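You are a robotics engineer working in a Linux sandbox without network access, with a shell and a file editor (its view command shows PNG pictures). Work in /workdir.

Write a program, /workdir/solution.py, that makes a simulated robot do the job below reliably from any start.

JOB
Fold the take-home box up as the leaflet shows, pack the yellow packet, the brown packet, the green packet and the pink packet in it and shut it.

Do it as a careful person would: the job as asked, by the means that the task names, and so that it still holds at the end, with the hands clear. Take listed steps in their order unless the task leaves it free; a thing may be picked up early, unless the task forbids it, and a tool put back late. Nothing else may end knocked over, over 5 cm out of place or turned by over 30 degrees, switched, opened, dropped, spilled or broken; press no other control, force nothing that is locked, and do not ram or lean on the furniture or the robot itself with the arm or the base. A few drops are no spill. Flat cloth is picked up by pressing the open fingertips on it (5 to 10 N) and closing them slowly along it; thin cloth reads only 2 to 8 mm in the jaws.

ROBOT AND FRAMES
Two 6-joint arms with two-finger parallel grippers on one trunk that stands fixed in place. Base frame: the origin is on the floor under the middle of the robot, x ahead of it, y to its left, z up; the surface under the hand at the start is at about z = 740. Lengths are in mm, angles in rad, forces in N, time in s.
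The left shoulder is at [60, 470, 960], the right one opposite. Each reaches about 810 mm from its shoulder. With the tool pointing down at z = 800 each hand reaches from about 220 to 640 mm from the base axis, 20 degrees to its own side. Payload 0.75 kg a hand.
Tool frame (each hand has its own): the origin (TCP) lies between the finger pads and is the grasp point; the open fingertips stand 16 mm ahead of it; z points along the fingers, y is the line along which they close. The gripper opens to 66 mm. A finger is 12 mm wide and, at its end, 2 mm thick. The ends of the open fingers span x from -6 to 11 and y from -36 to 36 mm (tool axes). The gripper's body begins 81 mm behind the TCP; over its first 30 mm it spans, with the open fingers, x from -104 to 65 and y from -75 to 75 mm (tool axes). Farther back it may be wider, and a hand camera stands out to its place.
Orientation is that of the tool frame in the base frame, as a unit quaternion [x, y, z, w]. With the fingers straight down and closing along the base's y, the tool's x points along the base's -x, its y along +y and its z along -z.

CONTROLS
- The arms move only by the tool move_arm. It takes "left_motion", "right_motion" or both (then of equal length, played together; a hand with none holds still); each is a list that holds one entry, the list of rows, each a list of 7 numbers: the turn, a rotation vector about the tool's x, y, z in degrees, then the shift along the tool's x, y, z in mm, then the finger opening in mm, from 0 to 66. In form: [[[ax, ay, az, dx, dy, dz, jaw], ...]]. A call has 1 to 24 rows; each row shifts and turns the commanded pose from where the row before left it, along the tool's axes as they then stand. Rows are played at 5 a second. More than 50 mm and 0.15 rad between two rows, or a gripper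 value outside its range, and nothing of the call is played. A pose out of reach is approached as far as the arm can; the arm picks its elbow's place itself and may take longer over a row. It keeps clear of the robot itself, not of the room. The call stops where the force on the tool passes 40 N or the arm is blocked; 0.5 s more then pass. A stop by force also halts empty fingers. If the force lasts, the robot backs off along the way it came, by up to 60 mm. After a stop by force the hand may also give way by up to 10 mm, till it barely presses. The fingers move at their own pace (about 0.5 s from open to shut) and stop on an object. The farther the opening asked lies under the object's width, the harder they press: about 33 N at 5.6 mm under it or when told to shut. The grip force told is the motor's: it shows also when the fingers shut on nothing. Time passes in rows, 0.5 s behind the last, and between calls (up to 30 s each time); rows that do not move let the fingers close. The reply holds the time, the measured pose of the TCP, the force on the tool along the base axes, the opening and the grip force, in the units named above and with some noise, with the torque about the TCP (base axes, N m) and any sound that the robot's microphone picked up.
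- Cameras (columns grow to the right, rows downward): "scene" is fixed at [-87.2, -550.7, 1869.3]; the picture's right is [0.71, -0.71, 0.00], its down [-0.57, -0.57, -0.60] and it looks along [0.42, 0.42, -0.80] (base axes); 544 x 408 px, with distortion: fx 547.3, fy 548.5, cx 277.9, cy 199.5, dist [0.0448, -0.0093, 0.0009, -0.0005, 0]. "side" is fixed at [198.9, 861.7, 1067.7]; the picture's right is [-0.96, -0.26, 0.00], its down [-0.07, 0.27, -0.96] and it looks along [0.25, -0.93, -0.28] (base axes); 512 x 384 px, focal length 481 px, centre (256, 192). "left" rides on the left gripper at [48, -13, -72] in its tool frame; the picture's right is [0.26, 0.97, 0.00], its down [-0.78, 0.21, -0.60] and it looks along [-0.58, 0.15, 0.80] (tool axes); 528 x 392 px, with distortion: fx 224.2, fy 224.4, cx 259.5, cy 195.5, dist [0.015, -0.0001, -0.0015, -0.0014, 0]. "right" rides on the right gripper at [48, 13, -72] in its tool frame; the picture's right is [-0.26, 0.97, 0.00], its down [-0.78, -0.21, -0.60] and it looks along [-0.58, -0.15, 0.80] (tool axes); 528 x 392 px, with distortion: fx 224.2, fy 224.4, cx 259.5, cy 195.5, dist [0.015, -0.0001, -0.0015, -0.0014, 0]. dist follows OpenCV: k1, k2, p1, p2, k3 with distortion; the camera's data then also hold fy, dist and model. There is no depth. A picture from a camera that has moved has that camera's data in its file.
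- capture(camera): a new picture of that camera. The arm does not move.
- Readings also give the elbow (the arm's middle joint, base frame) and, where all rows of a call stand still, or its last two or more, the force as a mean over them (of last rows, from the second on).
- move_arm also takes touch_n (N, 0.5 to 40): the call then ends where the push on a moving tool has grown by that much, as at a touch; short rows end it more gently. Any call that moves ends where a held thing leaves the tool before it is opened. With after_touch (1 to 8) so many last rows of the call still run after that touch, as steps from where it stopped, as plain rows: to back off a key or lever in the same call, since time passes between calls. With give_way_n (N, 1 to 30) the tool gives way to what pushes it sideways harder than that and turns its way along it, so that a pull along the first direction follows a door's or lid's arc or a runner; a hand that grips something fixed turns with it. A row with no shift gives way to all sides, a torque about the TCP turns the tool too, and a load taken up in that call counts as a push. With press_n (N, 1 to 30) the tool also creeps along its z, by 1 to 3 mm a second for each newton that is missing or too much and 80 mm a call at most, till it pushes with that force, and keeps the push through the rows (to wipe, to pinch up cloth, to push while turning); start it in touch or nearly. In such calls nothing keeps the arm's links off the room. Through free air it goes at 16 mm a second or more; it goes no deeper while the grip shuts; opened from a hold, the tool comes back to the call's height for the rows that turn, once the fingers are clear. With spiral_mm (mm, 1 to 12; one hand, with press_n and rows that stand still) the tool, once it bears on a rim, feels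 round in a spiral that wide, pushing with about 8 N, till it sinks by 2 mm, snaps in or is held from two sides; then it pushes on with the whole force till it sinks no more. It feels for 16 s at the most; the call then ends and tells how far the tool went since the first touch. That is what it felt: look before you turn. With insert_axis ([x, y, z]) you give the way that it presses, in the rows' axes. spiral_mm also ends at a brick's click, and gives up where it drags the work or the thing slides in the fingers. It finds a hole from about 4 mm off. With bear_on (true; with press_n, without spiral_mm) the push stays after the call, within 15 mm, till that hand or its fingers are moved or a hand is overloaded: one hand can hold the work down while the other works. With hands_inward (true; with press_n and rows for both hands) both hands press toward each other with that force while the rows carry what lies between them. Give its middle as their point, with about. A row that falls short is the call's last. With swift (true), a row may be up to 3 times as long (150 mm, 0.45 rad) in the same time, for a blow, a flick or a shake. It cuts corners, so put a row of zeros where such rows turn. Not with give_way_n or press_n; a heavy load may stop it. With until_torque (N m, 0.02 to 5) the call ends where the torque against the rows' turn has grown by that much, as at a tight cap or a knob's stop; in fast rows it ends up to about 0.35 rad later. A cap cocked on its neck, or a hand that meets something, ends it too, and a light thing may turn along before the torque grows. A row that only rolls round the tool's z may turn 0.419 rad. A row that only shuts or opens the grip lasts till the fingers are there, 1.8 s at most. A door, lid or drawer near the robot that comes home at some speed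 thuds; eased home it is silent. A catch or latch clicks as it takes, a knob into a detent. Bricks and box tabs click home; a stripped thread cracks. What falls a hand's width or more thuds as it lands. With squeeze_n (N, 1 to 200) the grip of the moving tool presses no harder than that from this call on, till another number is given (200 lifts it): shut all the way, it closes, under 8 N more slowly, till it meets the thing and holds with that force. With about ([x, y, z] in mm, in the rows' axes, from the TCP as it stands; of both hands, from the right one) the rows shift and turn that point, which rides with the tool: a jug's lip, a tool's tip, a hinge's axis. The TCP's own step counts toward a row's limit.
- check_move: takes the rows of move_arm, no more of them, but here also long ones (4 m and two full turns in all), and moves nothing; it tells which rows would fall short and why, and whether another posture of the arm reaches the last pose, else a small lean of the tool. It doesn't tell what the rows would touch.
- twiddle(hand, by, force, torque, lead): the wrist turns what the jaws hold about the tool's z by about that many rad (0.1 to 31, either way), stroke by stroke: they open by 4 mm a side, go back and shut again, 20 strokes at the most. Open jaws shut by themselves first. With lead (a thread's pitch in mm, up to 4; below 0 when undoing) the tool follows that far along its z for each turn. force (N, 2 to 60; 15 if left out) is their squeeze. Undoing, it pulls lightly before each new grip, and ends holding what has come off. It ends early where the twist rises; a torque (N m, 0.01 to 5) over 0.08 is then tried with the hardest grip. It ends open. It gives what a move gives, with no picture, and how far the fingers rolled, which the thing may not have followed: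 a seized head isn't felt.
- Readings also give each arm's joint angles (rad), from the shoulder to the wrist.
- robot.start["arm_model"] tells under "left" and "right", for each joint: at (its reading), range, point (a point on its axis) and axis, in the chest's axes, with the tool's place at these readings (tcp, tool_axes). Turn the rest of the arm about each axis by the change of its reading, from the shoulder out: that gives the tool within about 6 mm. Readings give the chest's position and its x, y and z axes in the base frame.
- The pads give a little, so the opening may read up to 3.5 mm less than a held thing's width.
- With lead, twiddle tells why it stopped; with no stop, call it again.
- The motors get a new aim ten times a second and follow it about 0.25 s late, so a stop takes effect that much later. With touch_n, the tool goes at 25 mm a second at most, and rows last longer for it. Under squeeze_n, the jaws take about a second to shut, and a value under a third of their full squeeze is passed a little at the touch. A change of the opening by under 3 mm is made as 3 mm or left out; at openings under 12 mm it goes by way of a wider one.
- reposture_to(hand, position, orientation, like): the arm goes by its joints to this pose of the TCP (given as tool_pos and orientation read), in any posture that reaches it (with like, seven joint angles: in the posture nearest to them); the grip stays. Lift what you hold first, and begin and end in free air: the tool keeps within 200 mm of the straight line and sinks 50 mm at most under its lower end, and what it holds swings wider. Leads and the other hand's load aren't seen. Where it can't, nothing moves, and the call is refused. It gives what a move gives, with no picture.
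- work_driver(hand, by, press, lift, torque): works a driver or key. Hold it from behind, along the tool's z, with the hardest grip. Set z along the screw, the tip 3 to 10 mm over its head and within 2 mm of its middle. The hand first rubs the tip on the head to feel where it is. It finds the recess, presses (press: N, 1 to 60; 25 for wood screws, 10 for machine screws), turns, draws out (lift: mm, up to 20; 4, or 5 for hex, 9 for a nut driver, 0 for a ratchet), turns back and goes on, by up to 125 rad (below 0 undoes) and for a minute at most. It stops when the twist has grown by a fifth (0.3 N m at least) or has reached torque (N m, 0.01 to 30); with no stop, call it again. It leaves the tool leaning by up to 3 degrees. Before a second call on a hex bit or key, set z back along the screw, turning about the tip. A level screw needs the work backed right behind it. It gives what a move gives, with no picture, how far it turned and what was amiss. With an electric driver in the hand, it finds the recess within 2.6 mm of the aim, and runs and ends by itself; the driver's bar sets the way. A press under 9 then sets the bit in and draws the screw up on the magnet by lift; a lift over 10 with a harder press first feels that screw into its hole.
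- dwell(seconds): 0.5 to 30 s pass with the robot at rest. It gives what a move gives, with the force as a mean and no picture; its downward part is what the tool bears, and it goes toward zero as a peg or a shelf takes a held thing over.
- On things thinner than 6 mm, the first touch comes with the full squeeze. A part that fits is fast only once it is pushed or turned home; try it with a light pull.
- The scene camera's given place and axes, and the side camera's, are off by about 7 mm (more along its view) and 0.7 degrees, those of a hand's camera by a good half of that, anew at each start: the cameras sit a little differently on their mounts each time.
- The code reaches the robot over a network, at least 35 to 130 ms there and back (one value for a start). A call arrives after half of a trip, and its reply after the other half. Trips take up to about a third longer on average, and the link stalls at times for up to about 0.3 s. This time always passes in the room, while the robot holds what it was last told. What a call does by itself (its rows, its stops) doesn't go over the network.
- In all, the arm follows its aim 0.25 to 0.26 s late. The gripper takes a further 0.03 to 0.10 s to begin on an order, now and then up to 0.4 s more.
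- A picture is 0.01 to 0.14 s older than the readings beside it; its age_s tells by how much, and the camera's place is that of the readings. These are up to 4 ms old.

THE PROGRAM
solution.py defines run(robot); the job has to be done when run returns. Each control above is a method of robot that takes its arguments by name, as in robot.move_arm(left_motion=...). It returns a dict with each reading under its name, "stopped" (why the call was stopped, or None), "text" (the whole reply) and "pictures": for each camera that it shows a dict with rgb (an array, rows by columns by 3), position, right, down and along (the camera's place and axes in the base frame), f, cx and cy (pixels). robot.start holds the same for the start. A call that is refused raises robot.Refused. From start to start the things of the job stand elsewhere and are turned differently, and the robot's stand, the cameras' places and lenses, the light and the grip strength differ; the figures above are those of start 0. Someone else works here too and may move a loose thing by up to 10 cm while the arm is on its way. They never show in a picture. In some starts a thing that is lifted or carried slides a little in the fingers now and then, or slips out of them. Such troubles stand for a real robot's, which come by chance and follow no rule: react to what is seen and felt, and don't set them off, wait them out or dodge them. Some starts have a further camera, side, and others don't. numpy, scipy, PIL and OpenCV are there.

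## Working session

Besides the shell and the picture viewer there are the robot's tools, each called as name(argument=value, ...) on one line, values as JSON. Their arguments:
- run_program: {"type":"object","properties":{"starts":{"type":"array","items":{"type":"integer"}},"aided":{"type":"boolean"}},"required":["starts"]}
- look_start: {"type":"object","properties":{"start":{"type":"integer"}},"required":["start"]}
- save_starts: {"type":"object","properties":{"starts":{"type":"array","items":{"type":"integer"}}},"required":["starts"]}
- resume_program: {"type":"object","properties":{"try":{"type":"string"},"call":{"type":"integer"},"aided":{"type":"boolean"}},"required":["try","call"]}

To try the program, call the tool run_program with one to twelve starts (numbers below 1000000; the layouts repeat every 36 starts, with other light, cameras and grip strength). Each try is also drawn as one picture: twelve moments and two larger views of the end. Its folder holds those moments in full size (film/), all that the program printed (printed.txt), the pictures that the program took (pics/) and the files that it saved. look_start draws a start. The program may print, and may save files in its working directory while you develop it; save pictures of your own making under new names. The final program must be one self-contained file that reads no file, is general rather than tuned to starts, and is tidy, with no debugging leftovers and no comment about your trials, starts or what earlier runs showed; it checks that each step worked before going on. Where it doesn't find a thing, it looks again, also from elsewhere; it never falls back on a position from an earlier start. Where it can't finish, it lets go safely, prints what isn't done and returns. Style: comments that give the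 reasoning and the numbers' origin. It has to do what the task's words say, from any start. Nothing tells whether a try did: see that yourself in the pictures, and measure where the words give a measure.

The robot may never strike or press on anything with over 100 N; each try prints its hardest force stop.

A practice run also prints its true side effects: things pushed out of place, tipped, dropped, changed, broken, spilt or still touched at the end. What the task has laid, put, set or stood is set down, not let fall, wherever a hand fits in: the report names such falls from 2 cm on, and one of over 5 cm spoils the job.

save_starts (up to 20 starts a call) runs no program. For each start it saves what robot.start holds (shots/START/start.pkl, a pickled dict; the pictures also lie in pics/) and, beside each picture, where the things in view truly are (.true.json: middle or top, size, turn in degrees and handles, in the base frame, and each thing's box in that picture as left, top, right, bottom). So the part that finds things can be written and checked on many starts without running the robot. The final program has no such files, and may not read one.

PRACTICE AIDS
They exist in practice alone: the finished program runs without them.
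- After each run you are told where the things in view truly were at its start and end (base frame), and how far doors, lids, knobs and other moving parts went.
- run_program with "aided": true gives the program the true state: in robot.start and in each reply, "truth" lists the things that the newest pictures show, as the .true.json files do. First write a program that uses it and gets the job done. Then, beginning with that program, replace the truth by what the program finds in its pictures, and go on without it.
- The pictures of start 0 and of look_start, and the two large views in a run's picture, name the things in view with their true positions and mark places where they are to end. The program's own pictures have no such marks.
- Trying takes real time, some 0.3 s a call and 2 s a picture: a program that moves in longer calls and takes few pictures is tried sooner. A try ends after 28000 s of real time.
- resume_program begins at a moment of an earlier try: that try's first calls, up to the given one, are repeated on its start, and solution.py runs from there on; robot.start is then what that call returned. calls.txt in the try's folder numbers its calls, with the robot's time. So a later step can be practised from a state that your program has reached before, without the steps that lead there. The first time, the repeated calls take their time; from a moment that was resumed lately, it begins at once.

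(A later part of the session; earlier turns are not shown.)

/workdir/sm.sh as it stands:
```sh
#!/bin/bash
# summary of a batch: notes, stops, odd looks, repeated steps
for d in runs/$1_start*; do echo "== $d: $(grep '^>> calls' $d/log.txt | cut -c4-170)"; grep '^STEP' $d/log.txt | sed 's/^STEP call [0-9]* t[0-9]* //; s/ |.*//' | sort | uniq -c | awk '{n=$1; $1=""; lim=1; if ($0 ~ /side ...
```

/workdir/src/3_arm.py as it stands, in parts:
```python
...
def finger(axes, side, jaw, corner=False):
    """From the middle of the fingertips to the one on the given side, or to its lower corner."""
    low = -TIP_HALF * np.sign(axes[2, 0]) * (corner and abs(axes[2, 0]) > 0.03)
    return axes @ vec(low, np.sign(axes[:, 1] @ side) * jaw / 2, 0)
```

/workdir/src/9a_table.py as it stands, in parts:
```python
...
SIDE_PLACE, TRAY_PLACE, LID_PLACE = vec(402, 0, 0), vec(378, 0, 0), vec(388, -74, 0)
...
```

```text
truly, parts that move: take-home box left side turns from 90 (shut) to 0 (open) degrees: 0 at the start, 0 to 158.4 on the way, 89.6 at the end; take-home box inner wall turns from 90 (shut) to 0 (open) degrees: 0 at the start, 0 to 109.1 on the way, 88.1 at the end; take-home box left back ear turns from 90 (shut) to 0 (open) degrees: 0 at the start, -70.9 to 150.8 on the way, 89.3 at the end; take-home box back wall turns from 90 (shut) to 0 (open) degrees: -0 at the start, -1 to 90.6 on the way, 87.2 at the end; take-home box wall top turns from 90 (shut) to 0 (open) degrees: -0 at the start, -0 to 97.8 on the way, 90.9 at the end; take-home box left front ear turns from 90 (shut) to 0 (open) degrees: -0 at the start, -70.9 to 149.7 on the way, 89.5 at the end; take-home box front wall turns from 90 (shut) to 0 (open) degrees: -0 at the start, -0 to 90.6 on the way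, 89.3 at the end; take-home box right front ear turns from 90 (shut) to 0 (open) degrees: -0 at the start, -78.9 to 149.1 on the way, 89.5 at the end
Trouble when trying to pack the green packet: the green packet is not in the hand
The box is folded, packed and shut.
calls 560 t910 steps 35 last: None | T[391 -89 -2] ns=90 nfe=90 nbe=89 fs=90 ffe=90 fbe=89 fw=89 wt=91 iw=88 bw=87 l=95 nwg=89 fwg=91 fl=84

start 5: the program ran to its end; ended at 900 s after 569 calls; force stops 0; side effects: none; picture: runs/064_start5/film.png
truly, at the start (base frame, mm): take-home box middle [420.0, 38.0, 741.0], turned -19.0 degrees; packet middle [328.0, -280.0, 752.0], turned -86.0 degrees; take-home box inside top [420.0, 40.0, 743.0], turned -19.0 degrees; packet middle [406.0, -271.0, 752.0], turned -73.0 degrees; packet middle [555.0, -318.0, 752.0], turned 161.0 degrees; packet middle [651.0, -178.0, 752.0], turned 158.0 degrees; take-home box left side middle [313.0, 75.0, 741.0], turned to 0.0 degrees (shut 90.0, open 0.0); take-home box left front ear middle [277.0, -29.0, 741.0], turned to -0.0 degrees (shut 90.0, open 0.0); take-home box front wall middle [385.0, -64.0, 741.0], turned to -0.0 degrees (shut 90.0, open 0.0); take-home box left back ear middle [348.0, 177.0, 741.0], turned to 0.0 degrees (shut 90.0, open 0.0); take-home box wall top middle [376.0, -88.0, 741.0], turned to -0.0 degrees (shut 90.0, open 0.0); take-home box back wall middle [455.0, 141.0, 741.0], turned to -0.0 degrees (shut 90.0, open 0.0); take-home box inner wall middle [369.0, -111.0, 741.0], turned to 0.0 degrees (shut 90.0, open 0.0); take-home box right side middle [527.0, 1.0, 741.0], turned to 0.0 degrees (shut 90.0, open 0.0); take-home box right front ear middle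 [491.0, -103.0, 741.0], turned to -0.0 degrees (shut 90.0, open 0.0); take-home box right back ear middle [561.0, 103.0, 741.0], turned to 0.0 degrees (shut 90.0, open 0.0)
truly, at the end (base frame, mm): take-home box middle [385.0, -76.0, 741.0], turned 0.0 degrees; packet middle [443.0, -77.0, 755.0], turned -90.0 degrees; take-home box inside top [385.0, -74.0, 743.0], turned 0.0 degrees; packet middle [404.0, -79.0, 755.0], turned -91.0 degrees; packet middle [372.0, -73.0, 755.0], turned 88.0 degrees; packet middle [330.0, -70.0, 755.0], turned 87.0 degrees; take-home box wall top middle [385.0, -160.0, 785.0], turned to 86.1 degrees (shut 90.0, open 0.0); take-home box front wall middle [385.0, -163.0, 763.0], turned to 89.3 degrees (shut 90.0, open 0.0); take-home box right front ear middle [449.0, -159.0, 763.0], turned to 89.5 degrees (shut 90.0, open 0.0); take-home box inner wall middle [385.0, -156.0, 764.0], turned to 92.9 degrees (shut 90.0, open 0.0); take-home box lid flap middle [385.0, -151.0, 761.0], turned to 84.5 degrees (shut 90.0, open 0.0); take-home box left front ear middle [320.0, -160.0, 763.0], turned to 89.5 degrees (shut 90.0, open 0.0); take-home box lid middle [385.0, -69.0, 781.0], turned to 95.1 degrees (shut 90.0, open 0.0); take-home box right side middle [476.0, -76.0, 763.0], turned to 89.9 degrees (shut 90.0, open 0.0); take-home box right lid wing middle [471.0, -71.0, 765.0], turned to 93.6 degrees (shut 90.0, open 0.0); take-home box left side middle [293.0, -76.0, 763.0], turned to 89.6 degrees (shut 90.0, open 0.0)
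truly, parts that move: take-home box left side turns from 90 (shut) to 0 (open) degrees: 0 at the start, 0 to 158.9 on the way, 89.6 at the end; take-home box left front ear turns from 90 (shut) to 0 (open) degrees: -0 at the start, -72.4 to 149 on the way, 89.5 at the end; take-home box front wall turns from 90 (shut) to 0 (open) degrees: -0 at the start, -0 to 90.4 on the way, 89.3 at the end; take-home box left back ear turns from 90 (shut) to 0 (open) degrees: 0 at the start, -72.4 to 150.6 on the way, 89.3 at the end; take-home box wall top turns from 90 (shut) to 0 (open) degrees: -0 at the start, -0 to 97.8 on the way, 86.1 at the end; take-home box back wall turns from 90 (shut) to 0 (open) degrees: -0 at the start, -1.2 to 90.6 on the way, 87.2 at the end; take-home box inner wall turns from 90 (shut) to 0 (open) degrees: 0 at the start, 0 to 109.6 on the way, 92.9 at the end; take-home box right side turns from 90 (shut) to 0 (open) degrees: 0 at the start, 0 to 160.7 on the way, 89.9 at the end
The box is folded, packed and shut.
calls 569 t900 steps 36 last: None | T[385 -76 0] ns=90 nfe=90 nbe=89 fs=90 ffe=90 fbe=89 fw=89 wt=86 iw=93 bw=87 l=95 nwg=90 fwg=94 fl=84

start 10: the program ran to its end; ended at 877 s after 542 calls; force stops 0; side effects: none; picture: runs/064_start10/film.png
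truly, at the start (base frame, mm): take-home box middle [476.0, 150.0, 741.0], turned 2.0 degrees; packet middle [381.0, -138.0, 752.0], turned -49.0 degrees; take-home box inside top [476.0, 152.0, 743.0], turned 2.0 degrees; packet middle [709.0, -204.0, 752.0], turned -95.0 degrees; packet middle [573.0, -124.0, 752.0], turned -12.0 degrees; packet middle [599.0, -241.0, 752.0], turned 79.0 degrees; take-home box left side middle [363.0, 146.0, 741.0], turned to 0.0 degrees (shut 90.0, open 0.0); take-home box left front ear middle [368.0, 35.0, 741.0], turned to -0.0 degrees (shut 90.0, open 0.0); take-home box front wall middle [480.0, 42.0, 741.0], turned to -0.0 degrees (shut 90.0, open 0.0); take-home box wall top middle [481.0, 17.0, 741.0], turned to -0.0 degrees (shut 90.0, open 0.0); take-home box left back ear middle [359.0, 253.0, 741.0], turned to 0.0 degrees (shut 90.0, open 0.0); take-home box inner wall middle [482.0, -7.0, 741.0], turned to 0.0 degrees (shut 90.0, open 0.0); take-home box back wall middle [471.0, 259.0, 741.0], turned to -0.0 degrees (shut 90.0, open 0.0); take-home box right side middle [589.0, 155.0, 741.0], turned to 0.0 degrees (shut 90.0, open 0.0); take-home box right front ear middle [593.0, 45.0, 741.0], turned to -0.0 degrees (shut 90.0, open 0.0); take-home box left lid wing middle [363.0, 360.0, 741.0], turned to 0.0 degrees (shut 90.0, open 0.0)
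truly, at the end (base frame, mm): take-home box middle [382.0, -82.0, 741.0], turned 0.0 degrees; packet middle [440.0, -76.0, 755.0], turned 89.0 degrees; take-home box inside top [382.0, -80.0, 743.0], turned 0.0 degrees; packet middle [401.0, -73.0, 755.0], turned -90.0 degrees; packet middle [364.0, -80.0, 755.0], turned 90.0 degrees; packet middle [326.0, -74.0, 755.0], turned 90.0 degrees; take-home box wall top middle [382.0, -166.0, 785.0], turned to 83.9 degrees (shut 90.0, open 0.0); take-home box front wall middle [382.0, -169.0, 763.0], turned to 89.3 degrees (shut 90.0, open 0.0); take-home box inner wall middle [382.0, -162.0, 764.0], turned to 95.2 degrees (shut 90.0, open 0.0); take-home box right front ear middle [446.0, -166.0, 763.0], turned to 89.5 degrees (shut 90.0, open 0.0); take-home box lid flap middle [382.0, -157.0, 761.0], turned to 84.5 degrees (shut 90.0, open 0.0); take-home box left front ear middle [317.0, -165.0, 763.0], turned to 89.5 degrees (shut 90.0, open 0.0); take-home box lid middle [382.0, -75.0, 781.0], turned to 95.1 degrees (shut 90.0, open 0.0); take-home box right side middle [474.0, -83.0, 763.0], turned to 89.6 degrees (shut 90.0, open 0.0); take-home box right lid wing middle [469.0, -78.0, 765.0], turned to 92.8 degrees (shut 90.0, open 0.0); take-home box left side middle [291.0, -82.0, 763.0], turned to 89.8 degrees (shut 90.0, open 0.0)
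truly, parts that move: take-home box left side turns from 90 (shut) to 0 (open) degrees: 0 at the start, -0.3 to 158.9 on the way, 89.8 at the end; take-home box left front ear turns from 90 (shut) to 0 (open) degrees: -0 at the start, -72.7 to 149.5 on the way, 89.5 at the end; take-home box front wall turns from 90 (shut) to 0 (open) degrees: -0 at the start, -0 to 90.4 on the way, 89.3 at the end; take-home box wall top turns from 90 (shut) to 0 (open) degrees: -0 at the start, -0.1 to 97.8 on the way, 83.9 at the end; take-home box left back ear turns from 90 (shut) to 0 (open) degrees: 0 at the start, -72.6 to 150.8 on the way, 89.3 at the end; take-home box inner wall turns from 90 (shut) to 0 (open) degrees: 0 at the start, -0.1 to 109.6 on the way, 95.2 at the end; take-home box back wall turns from 90 (shut) to 0 (open) degrees: -0 at the start, -0.6 to 90.6 on the way, 87.2 at the end; take-home box right side turns from 90 (shut) to 0 (open) degrees: 0 at the start, 0 to 160.6 on the way, 89.6 at the end
The box is folded, packed and shut.
calls 542 t877 steps 34 last: None | T[382 -82 -0] ns=90 nfe=90 nbe=89 fs=90 ffe=90 fbe=89 fw=89 wt=84 iw=95 bw=87 l=95 nwg=90 fwg=93 fl=84

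start 11: the program ran to its end; ended at 994 s after 646 calls; force stops 2, the hardest at 40 N; side effects: none; picture: runs/064_start11/film.png
truly, at the start (base frame, mm): take-home box middle [337.0, 132.0, 742.0], turned 1.0 degrees; packet middle [299.0, -215.0, 752.0], turned -88.0 degrees; take-home box inside top [337.0, 134.0, 743.0], turned 1.0 degrees; packet middle [625.0, -150.0, 752.0], turned 16.0 degrees; packet middle [467.0, -195.0, 752.0], turned -82.0 degrees; packet middle [620.0, -302.0, 752.0], turned 168.0 degrees; take-home box inner wall middle [339.0, -26.0, 742.0], turned to 0.0 degrees (shut 90.0, open 0.0); take-home box wall top middle [339.0, -1.0, 742.0], turned to 0.0 degrees (shut 90.0, open 0.0); take-home box front wall middle [338.0, 24.0, 742.0], turned to -0.0 degrees (shut 90.0, open 0.0); take-home box left front ear middle [226.0, 20.0, 742.0], turned to -0.0 degrees (shut 90.0, open 0.0); take-home box left side middle [224.0, 130.0, 742.0], turned to -0.0 degrees (shut 90.0, open 0.0); take-home box right front ear middle [451.0, 23.0, 742.0], turned to -0.0 degrees (shut 90.0, open 0.0); take-home box left back ear middle [222.0, 238.0, 742.0], turned to 0.0 degrees (shut 90.0, open 0.0); take-home box back wall middle [335.0, 240.0, 742.0], turned to -0.1 degrees (shut 90.0, open 0.0); take-home box right side middle [450.0, 134.0, 742.0], turned to -0.0 degrees (shut 90.0, open 0.0); take-home box right back ear middle [448.0, 241.0, 742.0], turned to 0.0 degrees (shut 90.0, open 0.0)
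truly, at the end (base frame, mm): take-home box middle [361.0, -75.0, 741.0], turned 0.0 degrees; packet middle [436.0, -69.0, 755.0], turned -90.0 degrees; take-home box inside top [361.0, -73.0, 743.0], turned 0.0 degrees; packet middle [346.0, -68.0, 755.0], turned -90.0 degrees; packet middle [316.0, -71.0, 755.0], turned -90.0 degrees; packet middle [286.0, -68.0, 755.0], turned 90.0 degrees; take-home box lid flap middle [362.0, 176.0, 883.0], turned to 53.2 degrees (shut 90.0, open 0.0); take-home box wall top middle [361.0, -158.0, 785.0], turned to 84.2 degrees (shut 90.0, open 0.0); take-home box right front ear middle [425.0, -159.0, 764.0], turned to 89.5 degrees (shut 90.0, open 0.0); take-home box front wall middle [361.0, -162.0, 763.0], turned to 89.3 degrees (shut 90.0, open 0.0); take-home box inner wall middle [361.0, -155.0, 764.0], turned to 94.8 degrees (shut 90.0, open 0.0); take-home box left front ear middle [296.0, -158.0, 763.0], turned to 89.5 degrees (shut 90.0, open 0.0); take-home box lid middle [362.0, 112.0, 816.0], turned to 3.2 degrees (shut 90.0, open 0.0); take-home box left lid wing middle [273.0, 104.0, 831.0], turned to 86.2 degrees (shut 90.0, open 0.0); take-home box right lid wing middle [447.0, 103.0, 831.0], turned to 95.7 degrees (shut 90.0, open 0.0); take-home box right side middle [453.0, -75.0, 763.0], turned to 88.7 degrees (shut 90.0, open 0.0)
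truly, parts that move: take-home box inner wall turns from 90 (shut) to 0 (open) degrees: 0 at the start, 0 to 109.5 on the way, 94.8 at the end; take-home box wall top turns from 90 (shut) to 0 (open) degrees: 0 at the start, 0 to 97.7 on the way, 84.2 at the end; take-home box front wall turns from 90 (shut) to 0 (open) degrees: -0 at the start, -0 to 90.1 on the way, 89.3 at the end; take-home box left front ear turns from 90 (shut) to 0 (open) degrees: -0 at the start, -65.8 to 149.9 on the way, 89.5 at the end; take-home box left side turns from 90 (shut) to 0 (open) degrees: -0 at the start, -0 to 156.8 on the way, 89.1 at the end; take-home box right front ear turns from 90 (shut) to 0 (open) degrees: -0 at the start, -78.4 to 148.5 on the way, 89.5 at the end; take-home box left back ear turns from 90 (shut) to 0 (open) degrees: 0 at the start, -65.7 to 149.9 on the way, 84.3 at the end; take-home box back wall turns from 90 (shut) to 0 (open) degrees: -0.1 at the start, -1.2 to 90.6 on the way, 34.6 at the end
Trouble when trying to fold the near wing up: stopped in row 3 (left hand): the force on the tool passed its limit at 40 N (the readings are from after the stop); the commanded pose is now the measured one
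Trouble when trying to fold the near wing up: stopped in row 3 (left hand): the force on the tool passed its limit at 40 N (the readings are from after the stop); the commanded pose is now the measured one
Trouble when trying to pack the yellow packet: the yellow packet is not in the hand
Trouble when trying to pack the yellow packet: the box doesn't show clearly
Not done: the yellow packet wasn't found.
calls 646 t994 steps 37 last: pack the yellow packet | T[361 -75 -0] ns=89 nfe=90 nbe=84 fs=89 ffe=90 fbe=84 fw=89 wt=84 iw=95 bw=35 l=3 nwg=86 fwg=96 fl=53

start 12: the program ran to its end; ended at 891 s after 544 calls; force stops 0; side effects: none; picture: runs/064_start12/film.png
truly, at the start (base frame, mm): take-home box middle [405.0, 101.0, 742.0], turned -4.0 degrees; packet middle [300.0, -185.0, 752.0], turned -100.0 degrees; take-home box inside top [405.0, 103.0, 743.0], turned -4.0 degrees; packet middle [456.0, -198.0, 752.0], turned 90.0 degrees; packet middle [550.0, -82.0, 752.0], turned 70.0 degrees; packet middle [643.0, -242.0, 752.0], turned -49.0 degrees; take-home box left side middle [292.0, 108.0, 742.0], turned to -0.0 degrees (shut 90.0, open 0.0); take-home box left front ear middle [285.0, -2.0, 742.0], turned to -0.0 degrees (shut 90.0, open 0.0); take-home box left back ear middle [299.0, 216.0, 742.0], turned to 0.0 degrees (shut 90.0, open 0.0); take-home box front wall middle [398.0, -7.0, 742.0], turned to -0.0 degrees (shut 90.0, open 0.0); take-home box wall top middle [397.0, -32.0, 742.0], turned to 0.0 degrees (shut 90.0, open 0.0); take-home box inner wall middle [395.0, -56.0, 742.0], turned to 0.0 degrees (shut 90.0, open 0.0); take-home box back wall middle [412.0, 209.0, 742.0], turned to -0.1 degrees (shut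 90.0, open 0.0); take-home box right side middle [518.0, 94.0, 742.0], turned to -0.0 degrees (shut 90.0, open 0.0); take-home box left lid wing middle [315.0, 321.0, 741.0], turned to 0.0 degrees (shut 90.0, open 0.0); take-home box right front ear middle [511.0, -16.0, 742.0], turned to -0.0 degrees (shut 90.0, open 0.0)
truly, at the end (base frame, mm): take-home box middle [376.0, -80.0, 741.0], turned -2.0 degrees; packet middle [432.0, -79.0, 755.0], turned -94.0 degrees; take-home box inside top [376.0, -78.0, 743.0], turned -2.0 degrees; packet middle [401.0, -78.0, 755.0], turned -94.0 degrees; packet middle [368.0, -77.0, 755.0], turned -94.0 degrees; packet middle [321.0, -67.0, 755.0], turned -105.0 degrees; take-home box wall top middle [374.0, -164.0, 785.0], turned to 83.7 degrees (shut 90.0, open 0.0); take-home box front wall middle [374.0, -167.0, 763.0], turned to 89.4 degrees (shut 90.0, open 0.0); take-home box right front ear middle [438.0, -165.0, 763.0], turned to 89.5 degrees (shut 90.0, open 0.0); take-home box inner wall middle [374.0, -160.0, 764.0], turned to 95.4 degrees (shut 90.0, open 0.0); take-home box lid flap middle [374.0, -155.0, 761.0], turned to 84.5 degrees (shut 90.0, open 0.0); take-home box left front ear middle [309.0, -162.0, 763.0], turned to 89.5 degrees (shut 90.0, open 0.0); take-home box lid middle [376.0, -73.0, 781.0], turned to 95.1 degrees (shut 90.0, open 0.0); take-home box right side middle [467.0, -83.0, 763.0], turned to 90.1 degrees (shut 90.0, open 0.0); take-home box right lid wing middle [463.0, -78.0, 765.0], turned to 91.8 degrees (shut 90.0, open 0.0); take-home box left side middle [284.0, -78.0, 763.0], turned to 89.6 degrees (shut 90.0, open 0.0)
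truly, parts that move: take-home box left side turns from 90 (shut) to 0 (open) degrees: -0 at the start, -0 to 158 on the way, 89.6 at the end; take-home box left front ear turns from 90 (shut) to 0 (open) degrees: -0 at the start, -69.5 to 149.9 on the way, 89.5 at the end; take-home box left back ear turns from 90 (shut) to 0 (open) degrees: 0 at the start, -69.5 to 150.1 on the way, 89.5 at the end; take-home box front wall turns from 90 (shut) to 0 (open) degrees: -0 at the start, -0 to 90.6 on the way, 89.4 at the end; take-home box wall top turns from 90 (shut) to 0 (open) degrees: 0 at the start, 0 to 97.7 on the way, 83.7 at the end; take-home box inner wall turns from 90 (shut) to 0 (open) degrees: 0 at the start, 0 to 109.5 on the way, 95.4 at the end; take-home box back wall turns from 90 (shut) to 0 (open) degrees: -0.1 at the start, -1.2 to 90.6 on the way, 87.2 at the end; take-home box right side turns from 90 (shut) to 0 (open) degrees: -0 at the start, -0 to 160.4 on the way, 90.1 at the end
The box is folded, packed and shut.
calls 544 t891 steps 34 last: None | T[376 -80 -2] ns=90 nfe=90 nbe=90 fs=90 ffe=90 fbe=89 fw=89 wt=84 iw=95 bw=87 l=95 nwg=89 fwg=92 fl=84

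start 13: the program ran to its end; ended at 932 s after 600 calls; force stops 0; side effects: none; picture: runs/064_start13/film.png
truly, at the start (base frame, mm): take-home box middle [482.0, 165.0, 741.0], turned 11.0 degrees; packet middle [328.0, -241.0, 752.0], turned -99.0 degrees; take-home box inside top [481.0, 167.0, 743.0], turned 11.0 degrees; packet middle [393.0, -147.0, 752.0], turned -96.0 degrees; packet middle [477.0, -147.0, 752.0], turned -84.0 degrees; packet middle [565.0, -108.0, 752.0], turned 103.0 degrees; take-home box left front ear middle [391.0, 36.0, 741.0], turned to -0.0 degrees (shut 90.0, open 0.0); take-home box inner wall middle [511.0, 10.0, 741.0], turned to 0.0 degrees (shut 90.0, open 0.0); take-home box left side middle [370.0, 144.0, 741.0], turned to 0.0 degrees (shut 90.0, open 0.0); take-home box wall top middle [507.0, 34.0, 741.0], turned to -0.0 degrees (shut 90.0, open 0.0); take-home box left back ear middle [351.0, 250.0, 741.0], turned to 0.0 degrees (shut 90.0, open 0.0); take-home box front wall middle [502.0, 59.0, 741.0], turned to -0.0 degrees (shut 90.0, open 0.0); take-home box back wall middle [461.0, 271.0, 741.0], turned to -0.0 degrees (shut 90.0, open 0.0); take-home box left lid wing middle [340.0, 356.0, 741.0], turned to 0.0 degrees (shut 90.0, open 0.0); take-home box right front ear middle [613.0, 78.0, 741.0], turned to -0.0 degrees (shut 90.0, open 0.0); take-home box lid middle [442.0, 373.0, 741.0], turned to 0.0 degrees (shut 90.0, open 0.0)
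truly, at the end (base frame, mm): take-home box middle [384.0, -75.0, 741.0], turned 0.0 degrees; packet middle [443.0, -71.0, 755.0], turned -90.0 degrees; take-home box inside top [384.0, -73.0, 743.0], turned 0.0 degrees; packet middle [405.0, -69.0, 755.0], turned 90.0 degrees; packet middle [367.0, -70.0, 755.0], turned -90.0 degrees; packet middle [329.0, -66.0, 755.0], turned 90.0 degrees; take-home box wall top middle [383.0, -158.0, 785.0], turned to 84.5 degrees (shut 90.0, open 0.0); take-home box front wall middle [383.0, -161.0, 763.0], turned to 89.3 degrees (shut 90.0, open 0.0); take-home box right front ear middle [448.0, -158.0, 763.0], turned to 89.5 degrees (shut 90.0, open 0.0); take-home box inner wall middle [383.0, -154.0, 764.0], turned to 94.5 degrees (shut 90.0, open 0.0); take-home box lid flap middle [383.0, -150.0, 761.0], turned to 84.4 degrees (shut 90.0, open 0.0); take-home box left front ear middle [319.0, -157.0, 763.0], turned to 89.5 degrees (shut 90.0, open 0.0); take-home box lid middle [384.0, -67.0, 781.0], turned to 95.1 degrees (shut 90.0, open 0.0); take-home box right side middle [476.0, -75.0, 763.0], turned to 90.0 degrees (shut 90.0, open 0.0); take-home box right lid wing middle [470.0, -70.0, 765.0], turned to 94.3 degrees (shut 90.0, open 0.0); take-home box left side middle [292.0, -74.0, 763.0], turned to 89.6 degrees (shut 90.0, open 0.0)
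truly, parts that move: take-home box left front ear turns from 90 (shut) to 0 (open) degrees: -0 at the start, -73.5 to 150.1 on the way, 89.5 at the end; take-home box inner wall turns from 90 (shut) to 0 (open) degrees: 0 at the start, 0 to 110.4 on the way, 94.5 at the end; take-home box left side turns from 90 (shut) to 0 (open) degrees: 0 at the start, 0 to 159.2 on the way, 89.6 at the end; take-home box wall top turns from 90 (shut) to 0 (open) degrees: -0 at the start, -0 to 97.8 on the way, 84.5 at the end; take-home box left back ear turns from 90 (shut) to 0 (open) degrees: 0 at the start, -73.5 to 150.7 on the way, 89.3 at the end; take-home box front wall turns from 90 (shut) to 0 (open) degrees: -0 at the start, -0 to 90.5 on the way, 89.3 at the end; take-home box back wall turns from 90 (shut) to 0 (open) degrees: -0 at the start, -0.9 to 90.6 on the way, 87.2 at the end; take-home box left lid wing turns from 90 (shut) to 0 (open) degrees: 0 at the start, 0 to 160.9 on the way, 91.2 at the end
The box is folded, packed and shut.
calls 600 t932 steps 38 last: None | T[384 -75 -0] ns=90 nfe=90 nbe=89 fs=90 ffe=90 fbe=89 fw=89 wt=84 iw=94 bw=87 l=95 nwg=91 fwg=94 fl=84

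start 14: the program ran to its end; ended at 271 s after 190 calls; force stops 0; side effects: take home box is still touched; picture: runs/064_start14/film.png
truly, at the start (base frame, mm): take-home box middle [355.0, 68.0, 741.0], turned -26.0 degrees; packet middle [273.0, -223.0, 752.0], turned -85.0 degrees; take-home box inside top [356.0, 70.0, 743.0], turned -26.0 degrees; packet middle [368.0, -226.0, 752.0], turned -82.0 degrees; packet middle [598.0, -240.0, 752.0], turned 81.0 degrees; packet middle [483.0, -278.0, 752.0], turned 0.0 degrees; take-home box front wall middle [308.0, -30.0, 741.0], turned to -0.0 degrees (shut 90.0, open 0.0); take-home box wall top middle [298.0, -52.0, 741.0], turned to -0.0 degrees (shut 90.0, open 0.0); take-home box right side middle [457.0, 19.0, 741.0], turned to 0.0 degrees (shut 90.0, open 0.0); take-home box inner wall middle [287.0, -74.0, 741.0], turned to 0.0 degrees (shut 90.0, open 0.0); take-home box right front ear middle [409.0, -80.0, 741.0], turned to -0.0 degrees (shut 90.0, open 0.0); take-home box left side middle [253.0, 117.0, 741.0], turned to 0.0 degrees (shut 90.0, open 0.0); take-home box left front ear middle [205.0, 17.0, 741.0], turned to -0.0 degrees (shut 90.0, open 0.0); take-home box back wall middle [402.0, 166.0, 741.0], turned to -0.0 degrees (shut 90.0, open 0.0); take-home box right back ear middle [503.0, 117.0, 741.0], turned to 0.0 degrees (shut 90.0, open 0.0); take-home box left back ear middle [299.0, 214.0, 741.0], turned to 0.0 degrees (shut 90.0, open 0.0)
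truly, at the end (base frame, mm): take-home box middle [398.0, -1.0, 741.0], turned -2.0 degrees; packet middle [272.0, -219.0, 752.0], turned -45.0 degrees; take-home box inside top [399.0, 1.0, 743.0], turned -2.0 degrees; packet middle [389.0, -282.0, 752.0], turned -166.0 degrees; packet middle [598.0, -240.0, 752.0], turned 81.0 degrees; packet middle [497.0, -311.0, 752.0], turned 37.0 degrees; take-home box front wall middle [395.0, -109.0, 742.0], turned to 0.0 degrees (shut 90.0, open 0.0); take-home box left side middle [307.0, 2.0, 763.0], turned to 91.0 degrees (shut 90.0, open 0.0); take-home box right side middle [512.0, -4.0, 742.0], turned to 0.3 degrees (shut 90.0, open 0.0); take-home box wall top middle [395.0, -134.0, 742.0], turned to 0.0 degrees (shut 90.0, open 0.0); take-home box back wall middle [402.0, 107.0, 742.0], turned to 0.1 degrees (shut 90.0, open 0.0); take-home box inner wall middle [394.0, -159.0, 742.0], turned to 0.0 degrees (shut 90.0, open 0.0); take-home box left front ear middle [289.0, -103.0, 763.0], turned to -35.0 degrees (shut 90.0, open 0.0); take-home box left back ear middle [296.0, 105.0, 763.0], turned to -35.0 degrees (shut 90.0, open 0.0); take-home box right front ear middle [508.0, -114.0, 742.0], turned to 0.1 degrees (shut 90.0, open 0.0); take-home box lid middle [404.0, 210.0, 742.0], turned to -0.1 degrees (shut 90.0, open 0.0)
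truly, parts that move: take-home box front wall turns from 90 (shut) to 0 (open) degrees: -0 at the start, -0 to 0.2 on the way, 0 at the end; take-home box wall top turns from 90 (shut) to 0 (open) degrees: -0 at the start, -0 to -0 on the way, 0 at the end; take-home box right side turns from 90 (shut) to 0 (open) degrees: 0 at the start, 0 to 0.3 on the way, 0.3 at the end; take-home box inner wall turns from 90 (shut) to 0 (open) degrees: 0 at the start, 0 to 0 on the way, 0 at the end; take-home box right front ear turns from 90 (shut) to 0 (open) degrees: -0 at the start, -0 to 0.1 on the way, 0.1 at the end; take-home box left side turns from 90 (shut) to 0 (open) degrees: 0 at the start, 0 to 157.6 on the way, 91 at the end; take-home box left front ear turns from 90 (shut) to 0 (open) degrees: -0 at the start, -68.5 to -0 on the way, -35 at the end; take-home box back wall turns from 90 (shut) to 0 (open) degrees: -0 at the start, -0.2 to 0.1 on the way, 0.1 at the end
Trouble when trying to move the brown packet aside: stopped in row 3 (right hand): the held thing left the tool; the commanded pose is now the measured one
too many
STOPPED by hook
calls 190 t270 steps 14 last: slide the box into reach | T[399 -1 -2] ns=91 nfe=-35 nbe=-35

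start 15: the program ran to its end; ended at 260 s after 182 calls; force stops 0; side effects: none; picture: runs/064_start15/film.png
truly, at the start (base frame, mm): take-home box middle [430.0, 148.0, 741.0], turned 25.0 degrees; packet middle [326.0, -170.0, 752.0], turned -70.0 degrees; take-home box inside top [429.0, 150.0, 743.0], turned 25.0 degrees; packet middle [419.0, -155.0, 752.0], turned -78.0 degrees; packet middle [560.0, -88.0, 752.0], turned -9.0 degrees; packet middle [572.0, -168.0, 752.0], turned -10.0 degrees; take-home box left side middle [327.0, 101.0, 741.0], turned to 0.0 degrees (shut 90.0, open 0.0); take-home box left back ear middle [282.0, 199.0, 741.0], turned to 0.0 degrees (shut 90.0, open 0.0); take-home box left front ear middle [374.0, 1.0, 741.0], turned to -0.0 degrees (shut 90.0, open 0.0); take-home box back wall middle [384.0, 247.0, 741.0], turned to -0.0 degrees (shut 90.0, open 0.0); take-home box front wall middle [475.0, 50.0, 741.0], turned to -0.0 degrees (shut 90.0, open 0.0); take-home box wall top middle [486.0, 28.0, 741.0], turned to -0.0 degrees (shut 90.0, open 0.0); take-home box inner wall middle [496.0, 5.0, 741.0], turned to 0.0 degrees (shut 90.0, open 0.0); take-home box left lid wing middle [246.0, 299.0, 741.0], turned to 0.0 degrees (shut 90.0, open 0.0); take-home box right side middle [532.0, 196.0, 741.0], turned to 0.0 degrees (shut 90.0, open 0.0); take-home box lid middle [341.0, 340.0, 741.0], turned to 0.0 degrees (shut 90.0, open 0.0)
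truly, at the end (base frame, mm): take-home box middle [402.0, 5.0, 741.0], turned 2.0 degrees; packet middle [525.0, -245.0, 752.0], turned -180.0 degrees; take-home box inside top [402.0, 7.0, 743.0], turned 2.0 degrees; packet middle [343.0, -238.0, 752.0], turned -17.0 degrees; packet middle [667.0, -214.0, 752.0], turned 30.0 degrees; packet middle [617.0, -161.0, 752.0], turned 57.0 degrees; take-home box back wall middle [398.0, 113.0, 741.0], turned to 0.0 degrees (shut 90.0, open 0.0); take-home box lid middle [395.0, 216.0, 741.0], turned to -0.0 degrees (shut 90.0, open 0.0); take-home box right back ear middle [511.0, 116.0, 742.0], turned to 0.3 degrees (shut 90.0, open 0.0); take-home box left back ear middle [286.0, 108.0, 742.0], turned to 0.3 degrees (shut 90.0, open 0.0); take-home box right lid wing middle [498.0, 222.0, 742.0], turned to 0.7 degrees (shut 90.0, open 0.0); take-home box left lid wing middle [291.0, 215.0, 742.0], turned to 0.5 degrees (shut 90.0, open 0.0); take-home box right side middle [515.0, 9.0, 742.0], turned to 0.4 degrees (shut 90.0, open 0.0); take-home box left side middle [289.0, 1.0, 742.0], turned to 0.5 degrees (shut 90.0, open 0.0); take-home box lid flap middle [391.0, 314.0, 742.0], turned to 0.5 degrees (shut 90.0, open 0.0); take-home box inner wall middle [408.0, -153.0, 742.0], turned to -0.0 degrees (shut 90.0, open 0.0)
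truly, parts that move: take-home box left side turns from 90 (shut) to 0 (open) degrees: 0 at the start, 0 to 0.5 on the way, 0.5 at the end; take-home box left back ear turns from 90 (shut) to 0 (open) degrees: 0 at the start, 0 to 0.3 on the way, 0.3 at the end; take-home box left front ear turns from 90 (shut) to 0 (open) degrees: -0 at the start, -0 to -0 on the way, 0 at the end; take-home box back wall turns from 90 (shut) to 0 (open) degrees: -0 at the start, -0.1 to 0.2 on the way, 0 at the end; take-home box front wall turns from 90 (shut) to 0 (open) degrees: -0 at the start, -0 to 0.1 on the way, 0 at the end; take-home box wall top turns from 90 (shut) to 0 (open) degrees: -0 at the start, -0 to -0 on the way, -0 at the end; take-home box inner wall turns from 90 (shut) to 0 (open) degrees: 0 at the start, 0 to 0 on the way, -0 at the end; take-home box left lid wing turns from 90 (shut) to 0 (open) degrees: 0 at the start, 0 to 0.5 on the way, 0.5 at the end
too many
STOPPED by hook
calls 182 t260 steps 13 last: slide the box into reach | T[402 5 2]
```

```bash
cd /workdir
for s in 1 14 15 4 13; do echo == $s; grep -A30 "STEP.*slide the box" runs/064_start$s/log.txt | grep -E "drag:|hold:11|LOOK" | grep -vE "w0 *$" | cut -c1-105 | awk '/LOOK/{l=$0; next} /T\[/{print}' | head -12; done
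```

```text
== 1
    54   92 hold:1104            L[10 -12 97]d[0 -0 2]F[-4 4 0]w0 T[487 174 22]  
    55   93 hold:1105            L[13 -15 21]d[4 -3 4]F[-1 1 1]w0 T[487 174 22]  
    56   95 hold:1106            L[9 -12 4]d[-1 -0 -2]F[5 -5 12]w0 T[487 174 22]  
    57  100 drag:1580            L[17 10 2]d[13 36 -4]F[-1 8 13]w0 T[420 28 16]  
    58  103 drag:1580            L[1 -24 1]d[-3 2 -4]F[-0 9 14]w0 T[406 -4 15]  
    85  137 hold:1104            L[61 -50 95]d[1 2 -0]F[-5 10 0]w0 T[406 -5 15]  
    86  138 hold:1105            L[60 -55 20]d[-0 -4 3]F[-2 3 1]w0 T[406 -5 15]  
    87  140 hold:1106            L[61 -49 2]d[1 2 -4]F[5 -12 13]w0 T[406 -5 15]  
    88  144 drag:1580            L[46 -55 1]d[-10 0 -4]F[2 5 9]w0 T[347 -44 7]  
    98  152 hold:1104            L[10 118 95]d[-0 -0 -0]F[1 -1 1]w0 T[347 -45 7]  
    99  153 hold:1105            L[12 118 18]d[1 -0 1]F[-3 3 2]w0 T[347 -45 7]  
   100  155 hold:1106            L[8 120 3]d[-3 1 -3]F[4 -4 10]w0 T[347 -45 7]  
== 14
    52   80 hold:1104            L[-55 -53 98]d[3 -2 3]F[2 0 1]w0 T[355 68 -26]  
    53   82 hold:1105            L[-58 -51 19]d[-0 -1 1]F[-1 1 1]w0 T[355 68 -26]  
    54   84 hold:1106            L[-59 -50 4]d[-1 0 -1]F[4 -3 12]w0 T[355 68 -26]  
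    55   89 drag:1580            L[-52 -58 3]d[1 3 -2]F[-6 10 14]w0 T[427 -42 -15]  
   101  161 hold:1104            L[4 170 96]d[2 1 1]F[7 -1 -1]w0 T[427 -43 -15]  
   102  163 hold:1105            L[4 169 18]d[2 -0 1]F[-1 0 2]w0 T[427 -43 -15]  
   103  164 hold:1106            L[2 170 4]d[-1 1 -1]F[6 -3 12]w0 T[427 -42 -15]  
   104  168 drag:1580            L[-9 175 5]d[-4 3 -1]F[7 -4 6]w0 T[370 -3 -9]  
   114  176 hold:1104            L[62 -51 95]d[0 0 -1]F[-6 6 -0]w0 T[370 -2 -9]  
   115  178 hold:1105            L[64 -53 22]d[2 -2 5]F[-1 -0 1]w0 T[370 -2 -9]  
   116  179 hold:1106            L[62 -48 4]d[-0 3 -2]F[7 -9 14]w0 T[370 -2 -9]  
   117  182 drag:1580            L[68 -43 3]d[4 7 -2]F[-12 3 16]w0 T[412 5 -6]  
== 15
    87  133 hold:1104            L[60 9 93]d[0 1 -2]F[-4 4 2]w0 T[430 148 25]  
    88  134 hold:1105            L[59 7 19]d[-1 -2 2]F[-3 2 2]w0 T[430 148 25]  
    89  136 hold:1106            L[60 8 5]d[1 -1 -0]F[3 -5 17]w0 T[430 148 25]  
    90  141 drag:1580            L[60 2 5]d[-1 7 -1]F[-3 10 15]w0 T[416 -24 20]  
    91  143 drag:1580            L[59 -6 4]d[-1 -1 -1]F[-4 10 15]w0 T[415 -32 19]  
   135  209 hold:1104            L[-60 237 96]d[0 -1 1]F[2 -3 -2]w0 T[416 -32 19]  
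   136  211 hold:1105            L[-60 239 18]d[1 -0 1]F[-1 3 2]w0 T[416 -32 19]  
   137  212 hold:1106            L[-59 239 5]d[2 1 -0]F[2 -6 12]w0 T[416 -32 19]  
   138  217 drag:1580            L[-50 246 5]d[2 1 -0]F[-8 -3 16]w0 T[465 24 11]  
   148  224 hold:1104            L[-10 -31 96]d[0 -0 1]F[-5 6 1]w0 T[465 24 11]  
   149  226 hold:1105            L[-9 -33 19]d[1 -2 2]F[-2 4 1]w0 T[465 24 11]  
   150  228 hold:1106            L[-11 -31 4]d[-1 0 -1]F[4 -7 16]w0 T[465 24 10]  
== 4
    37   59 hold:1104            L[-57 247 95]d[1 -2 0]F[4 -1 -2]w0 T[410 18 -13]  
    38   61 hold:1105            L[-58 248 19]d[0 -1 1]F[-1 1 1]w0 T[410 18 -13]  
    39   62 hold:1106            L[-60 250 4]d[-2 1 -1]F[5 -2 12]w0 T[410 18 -13]  
    40   65 drag:1580            L[-69 245 6]d[-5 -1 1]F[7 1 6]w0 T[381 -10 -5]  
    68  106 hold:1104            L[60 -2 95]d[-1 -1 0]F[-5 4 2]w0 T[380 -9 -5]  
    69  107 hold:1105            L[64 -4 20]d[2 -3 2]F[-5 3 2]w0 T[380 -9 -5]  
    70  109 hold:1106            L[61 -2 4]d[-0 -0 -2]F[9 -9 14]w0 T[380 -8 -5]  
    71  111 drag:1580            L[64 3 3]d[1 3 -2]F[-10 2 16]w0 T[406 2 -4]  
    88  131 hold:1104            L[0 131 133]d[0 1 1]F[4 -2 -3]w66 R[5 -2 99]d[0 -1 3]F[-1 -2 2]w0 T[406 
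    89  133 hold:1105            L[-1 131 132]d[-1 1 1]F[3 -2 -2]w66 R[4 -1 18]d[-1 -0 -0]F[-3 -4 2]w0 T[
    90  135 hold:1106            L[-0 132 133]d[-0 1 1]F[2 -2 -1]w66 R[5 -2 6]d[0 -1 -0]F[2 5 22]w0 T[406
   125  183 hold:1104            L[-58 87 97]d[0 -2 2]F[4 -3 -2]w0 T[406 1 -4] ns=92 nfe=-37 nbe=-37 
== 13
    88  120 hold:1104            L[0 9 97]d[-0 0 2]F[-3 3 1]w0 T[482 165 11]  
    89  122 hold:1105            L[2 5 19]d[2 -3 2]F[-1 1 3]w0 T[482 165 11]  
    90  123 hold:1106            L[-0 7 5]d[-0 -2 -0]F[5 -5 13]w0 T[482 165 11]  
    91  129 drag:1580            L[-4 2 4]d[0 6 -1]F[-0 9 16]w0 T[407 2 5]  
    92  130 drag:1580            L[-8 -5 5]d[-3 -1 -0]F[-1 9 13]w0 T[404 -6 5]  
   102  137 hold:1104            L[-59 195 98]d[1 -3 2]F[4 -3 -3]w0 T[403 -6 5]  
   103  139 hold:1105            L[-58 200 18]d[1 1 1]F[-2 2 3]w0 T[403 -6 5]  
   104  141 hold:1106            L[-59 199 5]d[-0 0 -0]F[5 -5 16]w0 T[403 -6 5]  
   105  143 drag:1580            L[-57 201 5]d[0 1 -0]F[-9 -2 18]w0 T[423 10 4]  
   115  150 hold:1104            L[12 -51 98]d[1 0 3]F[-5 6 0]w0 T[423 10 4]  
   116  152 hold:1105            L[12 -54 20]d[1 -2 3]F[-2 2 1]w0 T[423 10 4]  
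   117  153 hold:1106            L[9 -50 4]d[-2 1 -2]F[3 -5 17]w0 T[423 10 4]  
```

```bash
cd /workdir; ls; wc -l src/*; cat b.sh; cat sm.sh
```

```text
__pycache__
b.sh
dev
ed.py
lg.py
lib.py
mont.py
pics
runs
shots
sm.sh
solution.py
src
start0
t1.py
t10.py
t11.py
t12.py
t13.py
t14.py
t15.py
t16.py
t17.py
t18.py
t19.py
t2.py
t20.py
t21.py
t22.py
t23.py
t24.py
t3.py
t4.py
t5.py
t6.py
t7.py
t8.py
t9.py
truthutil.py
v
    96 src/1_base.py
   132 src/2_box.py
   176 src/3_arm.py
   302 src/4_see.py
   121 src/5_cal.py
   154 src/6_things.py
   167 src/7_rig.py
   169 src/8_plan.py
   273 src/9a_table.py
   330 src/9b_fold.py
   312 src/9c_lid.py
  2232 total
#!/bin/bash
# dev build: sh b.sh "OVERRIDE=True,STOP='pack'"     clean build: sh b.sh clean
cd /workdir
if [ "$1" = clean ]; then cat src/*.py > solution.py; else { cat src/*.py; echo; echo "CFGTEXT = '''CFG.update(dict($1))''' "; cat dev/hook.py; } > solution.py; fi
python3 -m py_compile solution.py && echo built
#!/bin/bash
# summary of a batch: notes, stops, odd looks, repeated steps
for d in runs/$1_start*; do echo "== $d: $(grep '^>> calls' $d/log.txt | cut -c4-170)"; grep '^STEP' $d/log.txt | sed 's/^STEP call [0-9]* t[0-9]* //; s/ |.*//' | sort | uniq -c | awk '{n=$1; $1=""; lim=1; if ($0 ~ /side up|wing up|flap up|raise the lid|box into/) lim=2; if ($0 ~ /front wall/) lim=3; if (n>lim) printf "   x%d%s;", n, $0} END {print ""}'; grep -E '^>> |!!|MISS' $d/log.txt | grep -vE "^>> calls|click|The box is folded" | cut -c1-150 | sed 's/the commanded.*//; s/(the readings.*//' | head -${2:-8}; done
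```

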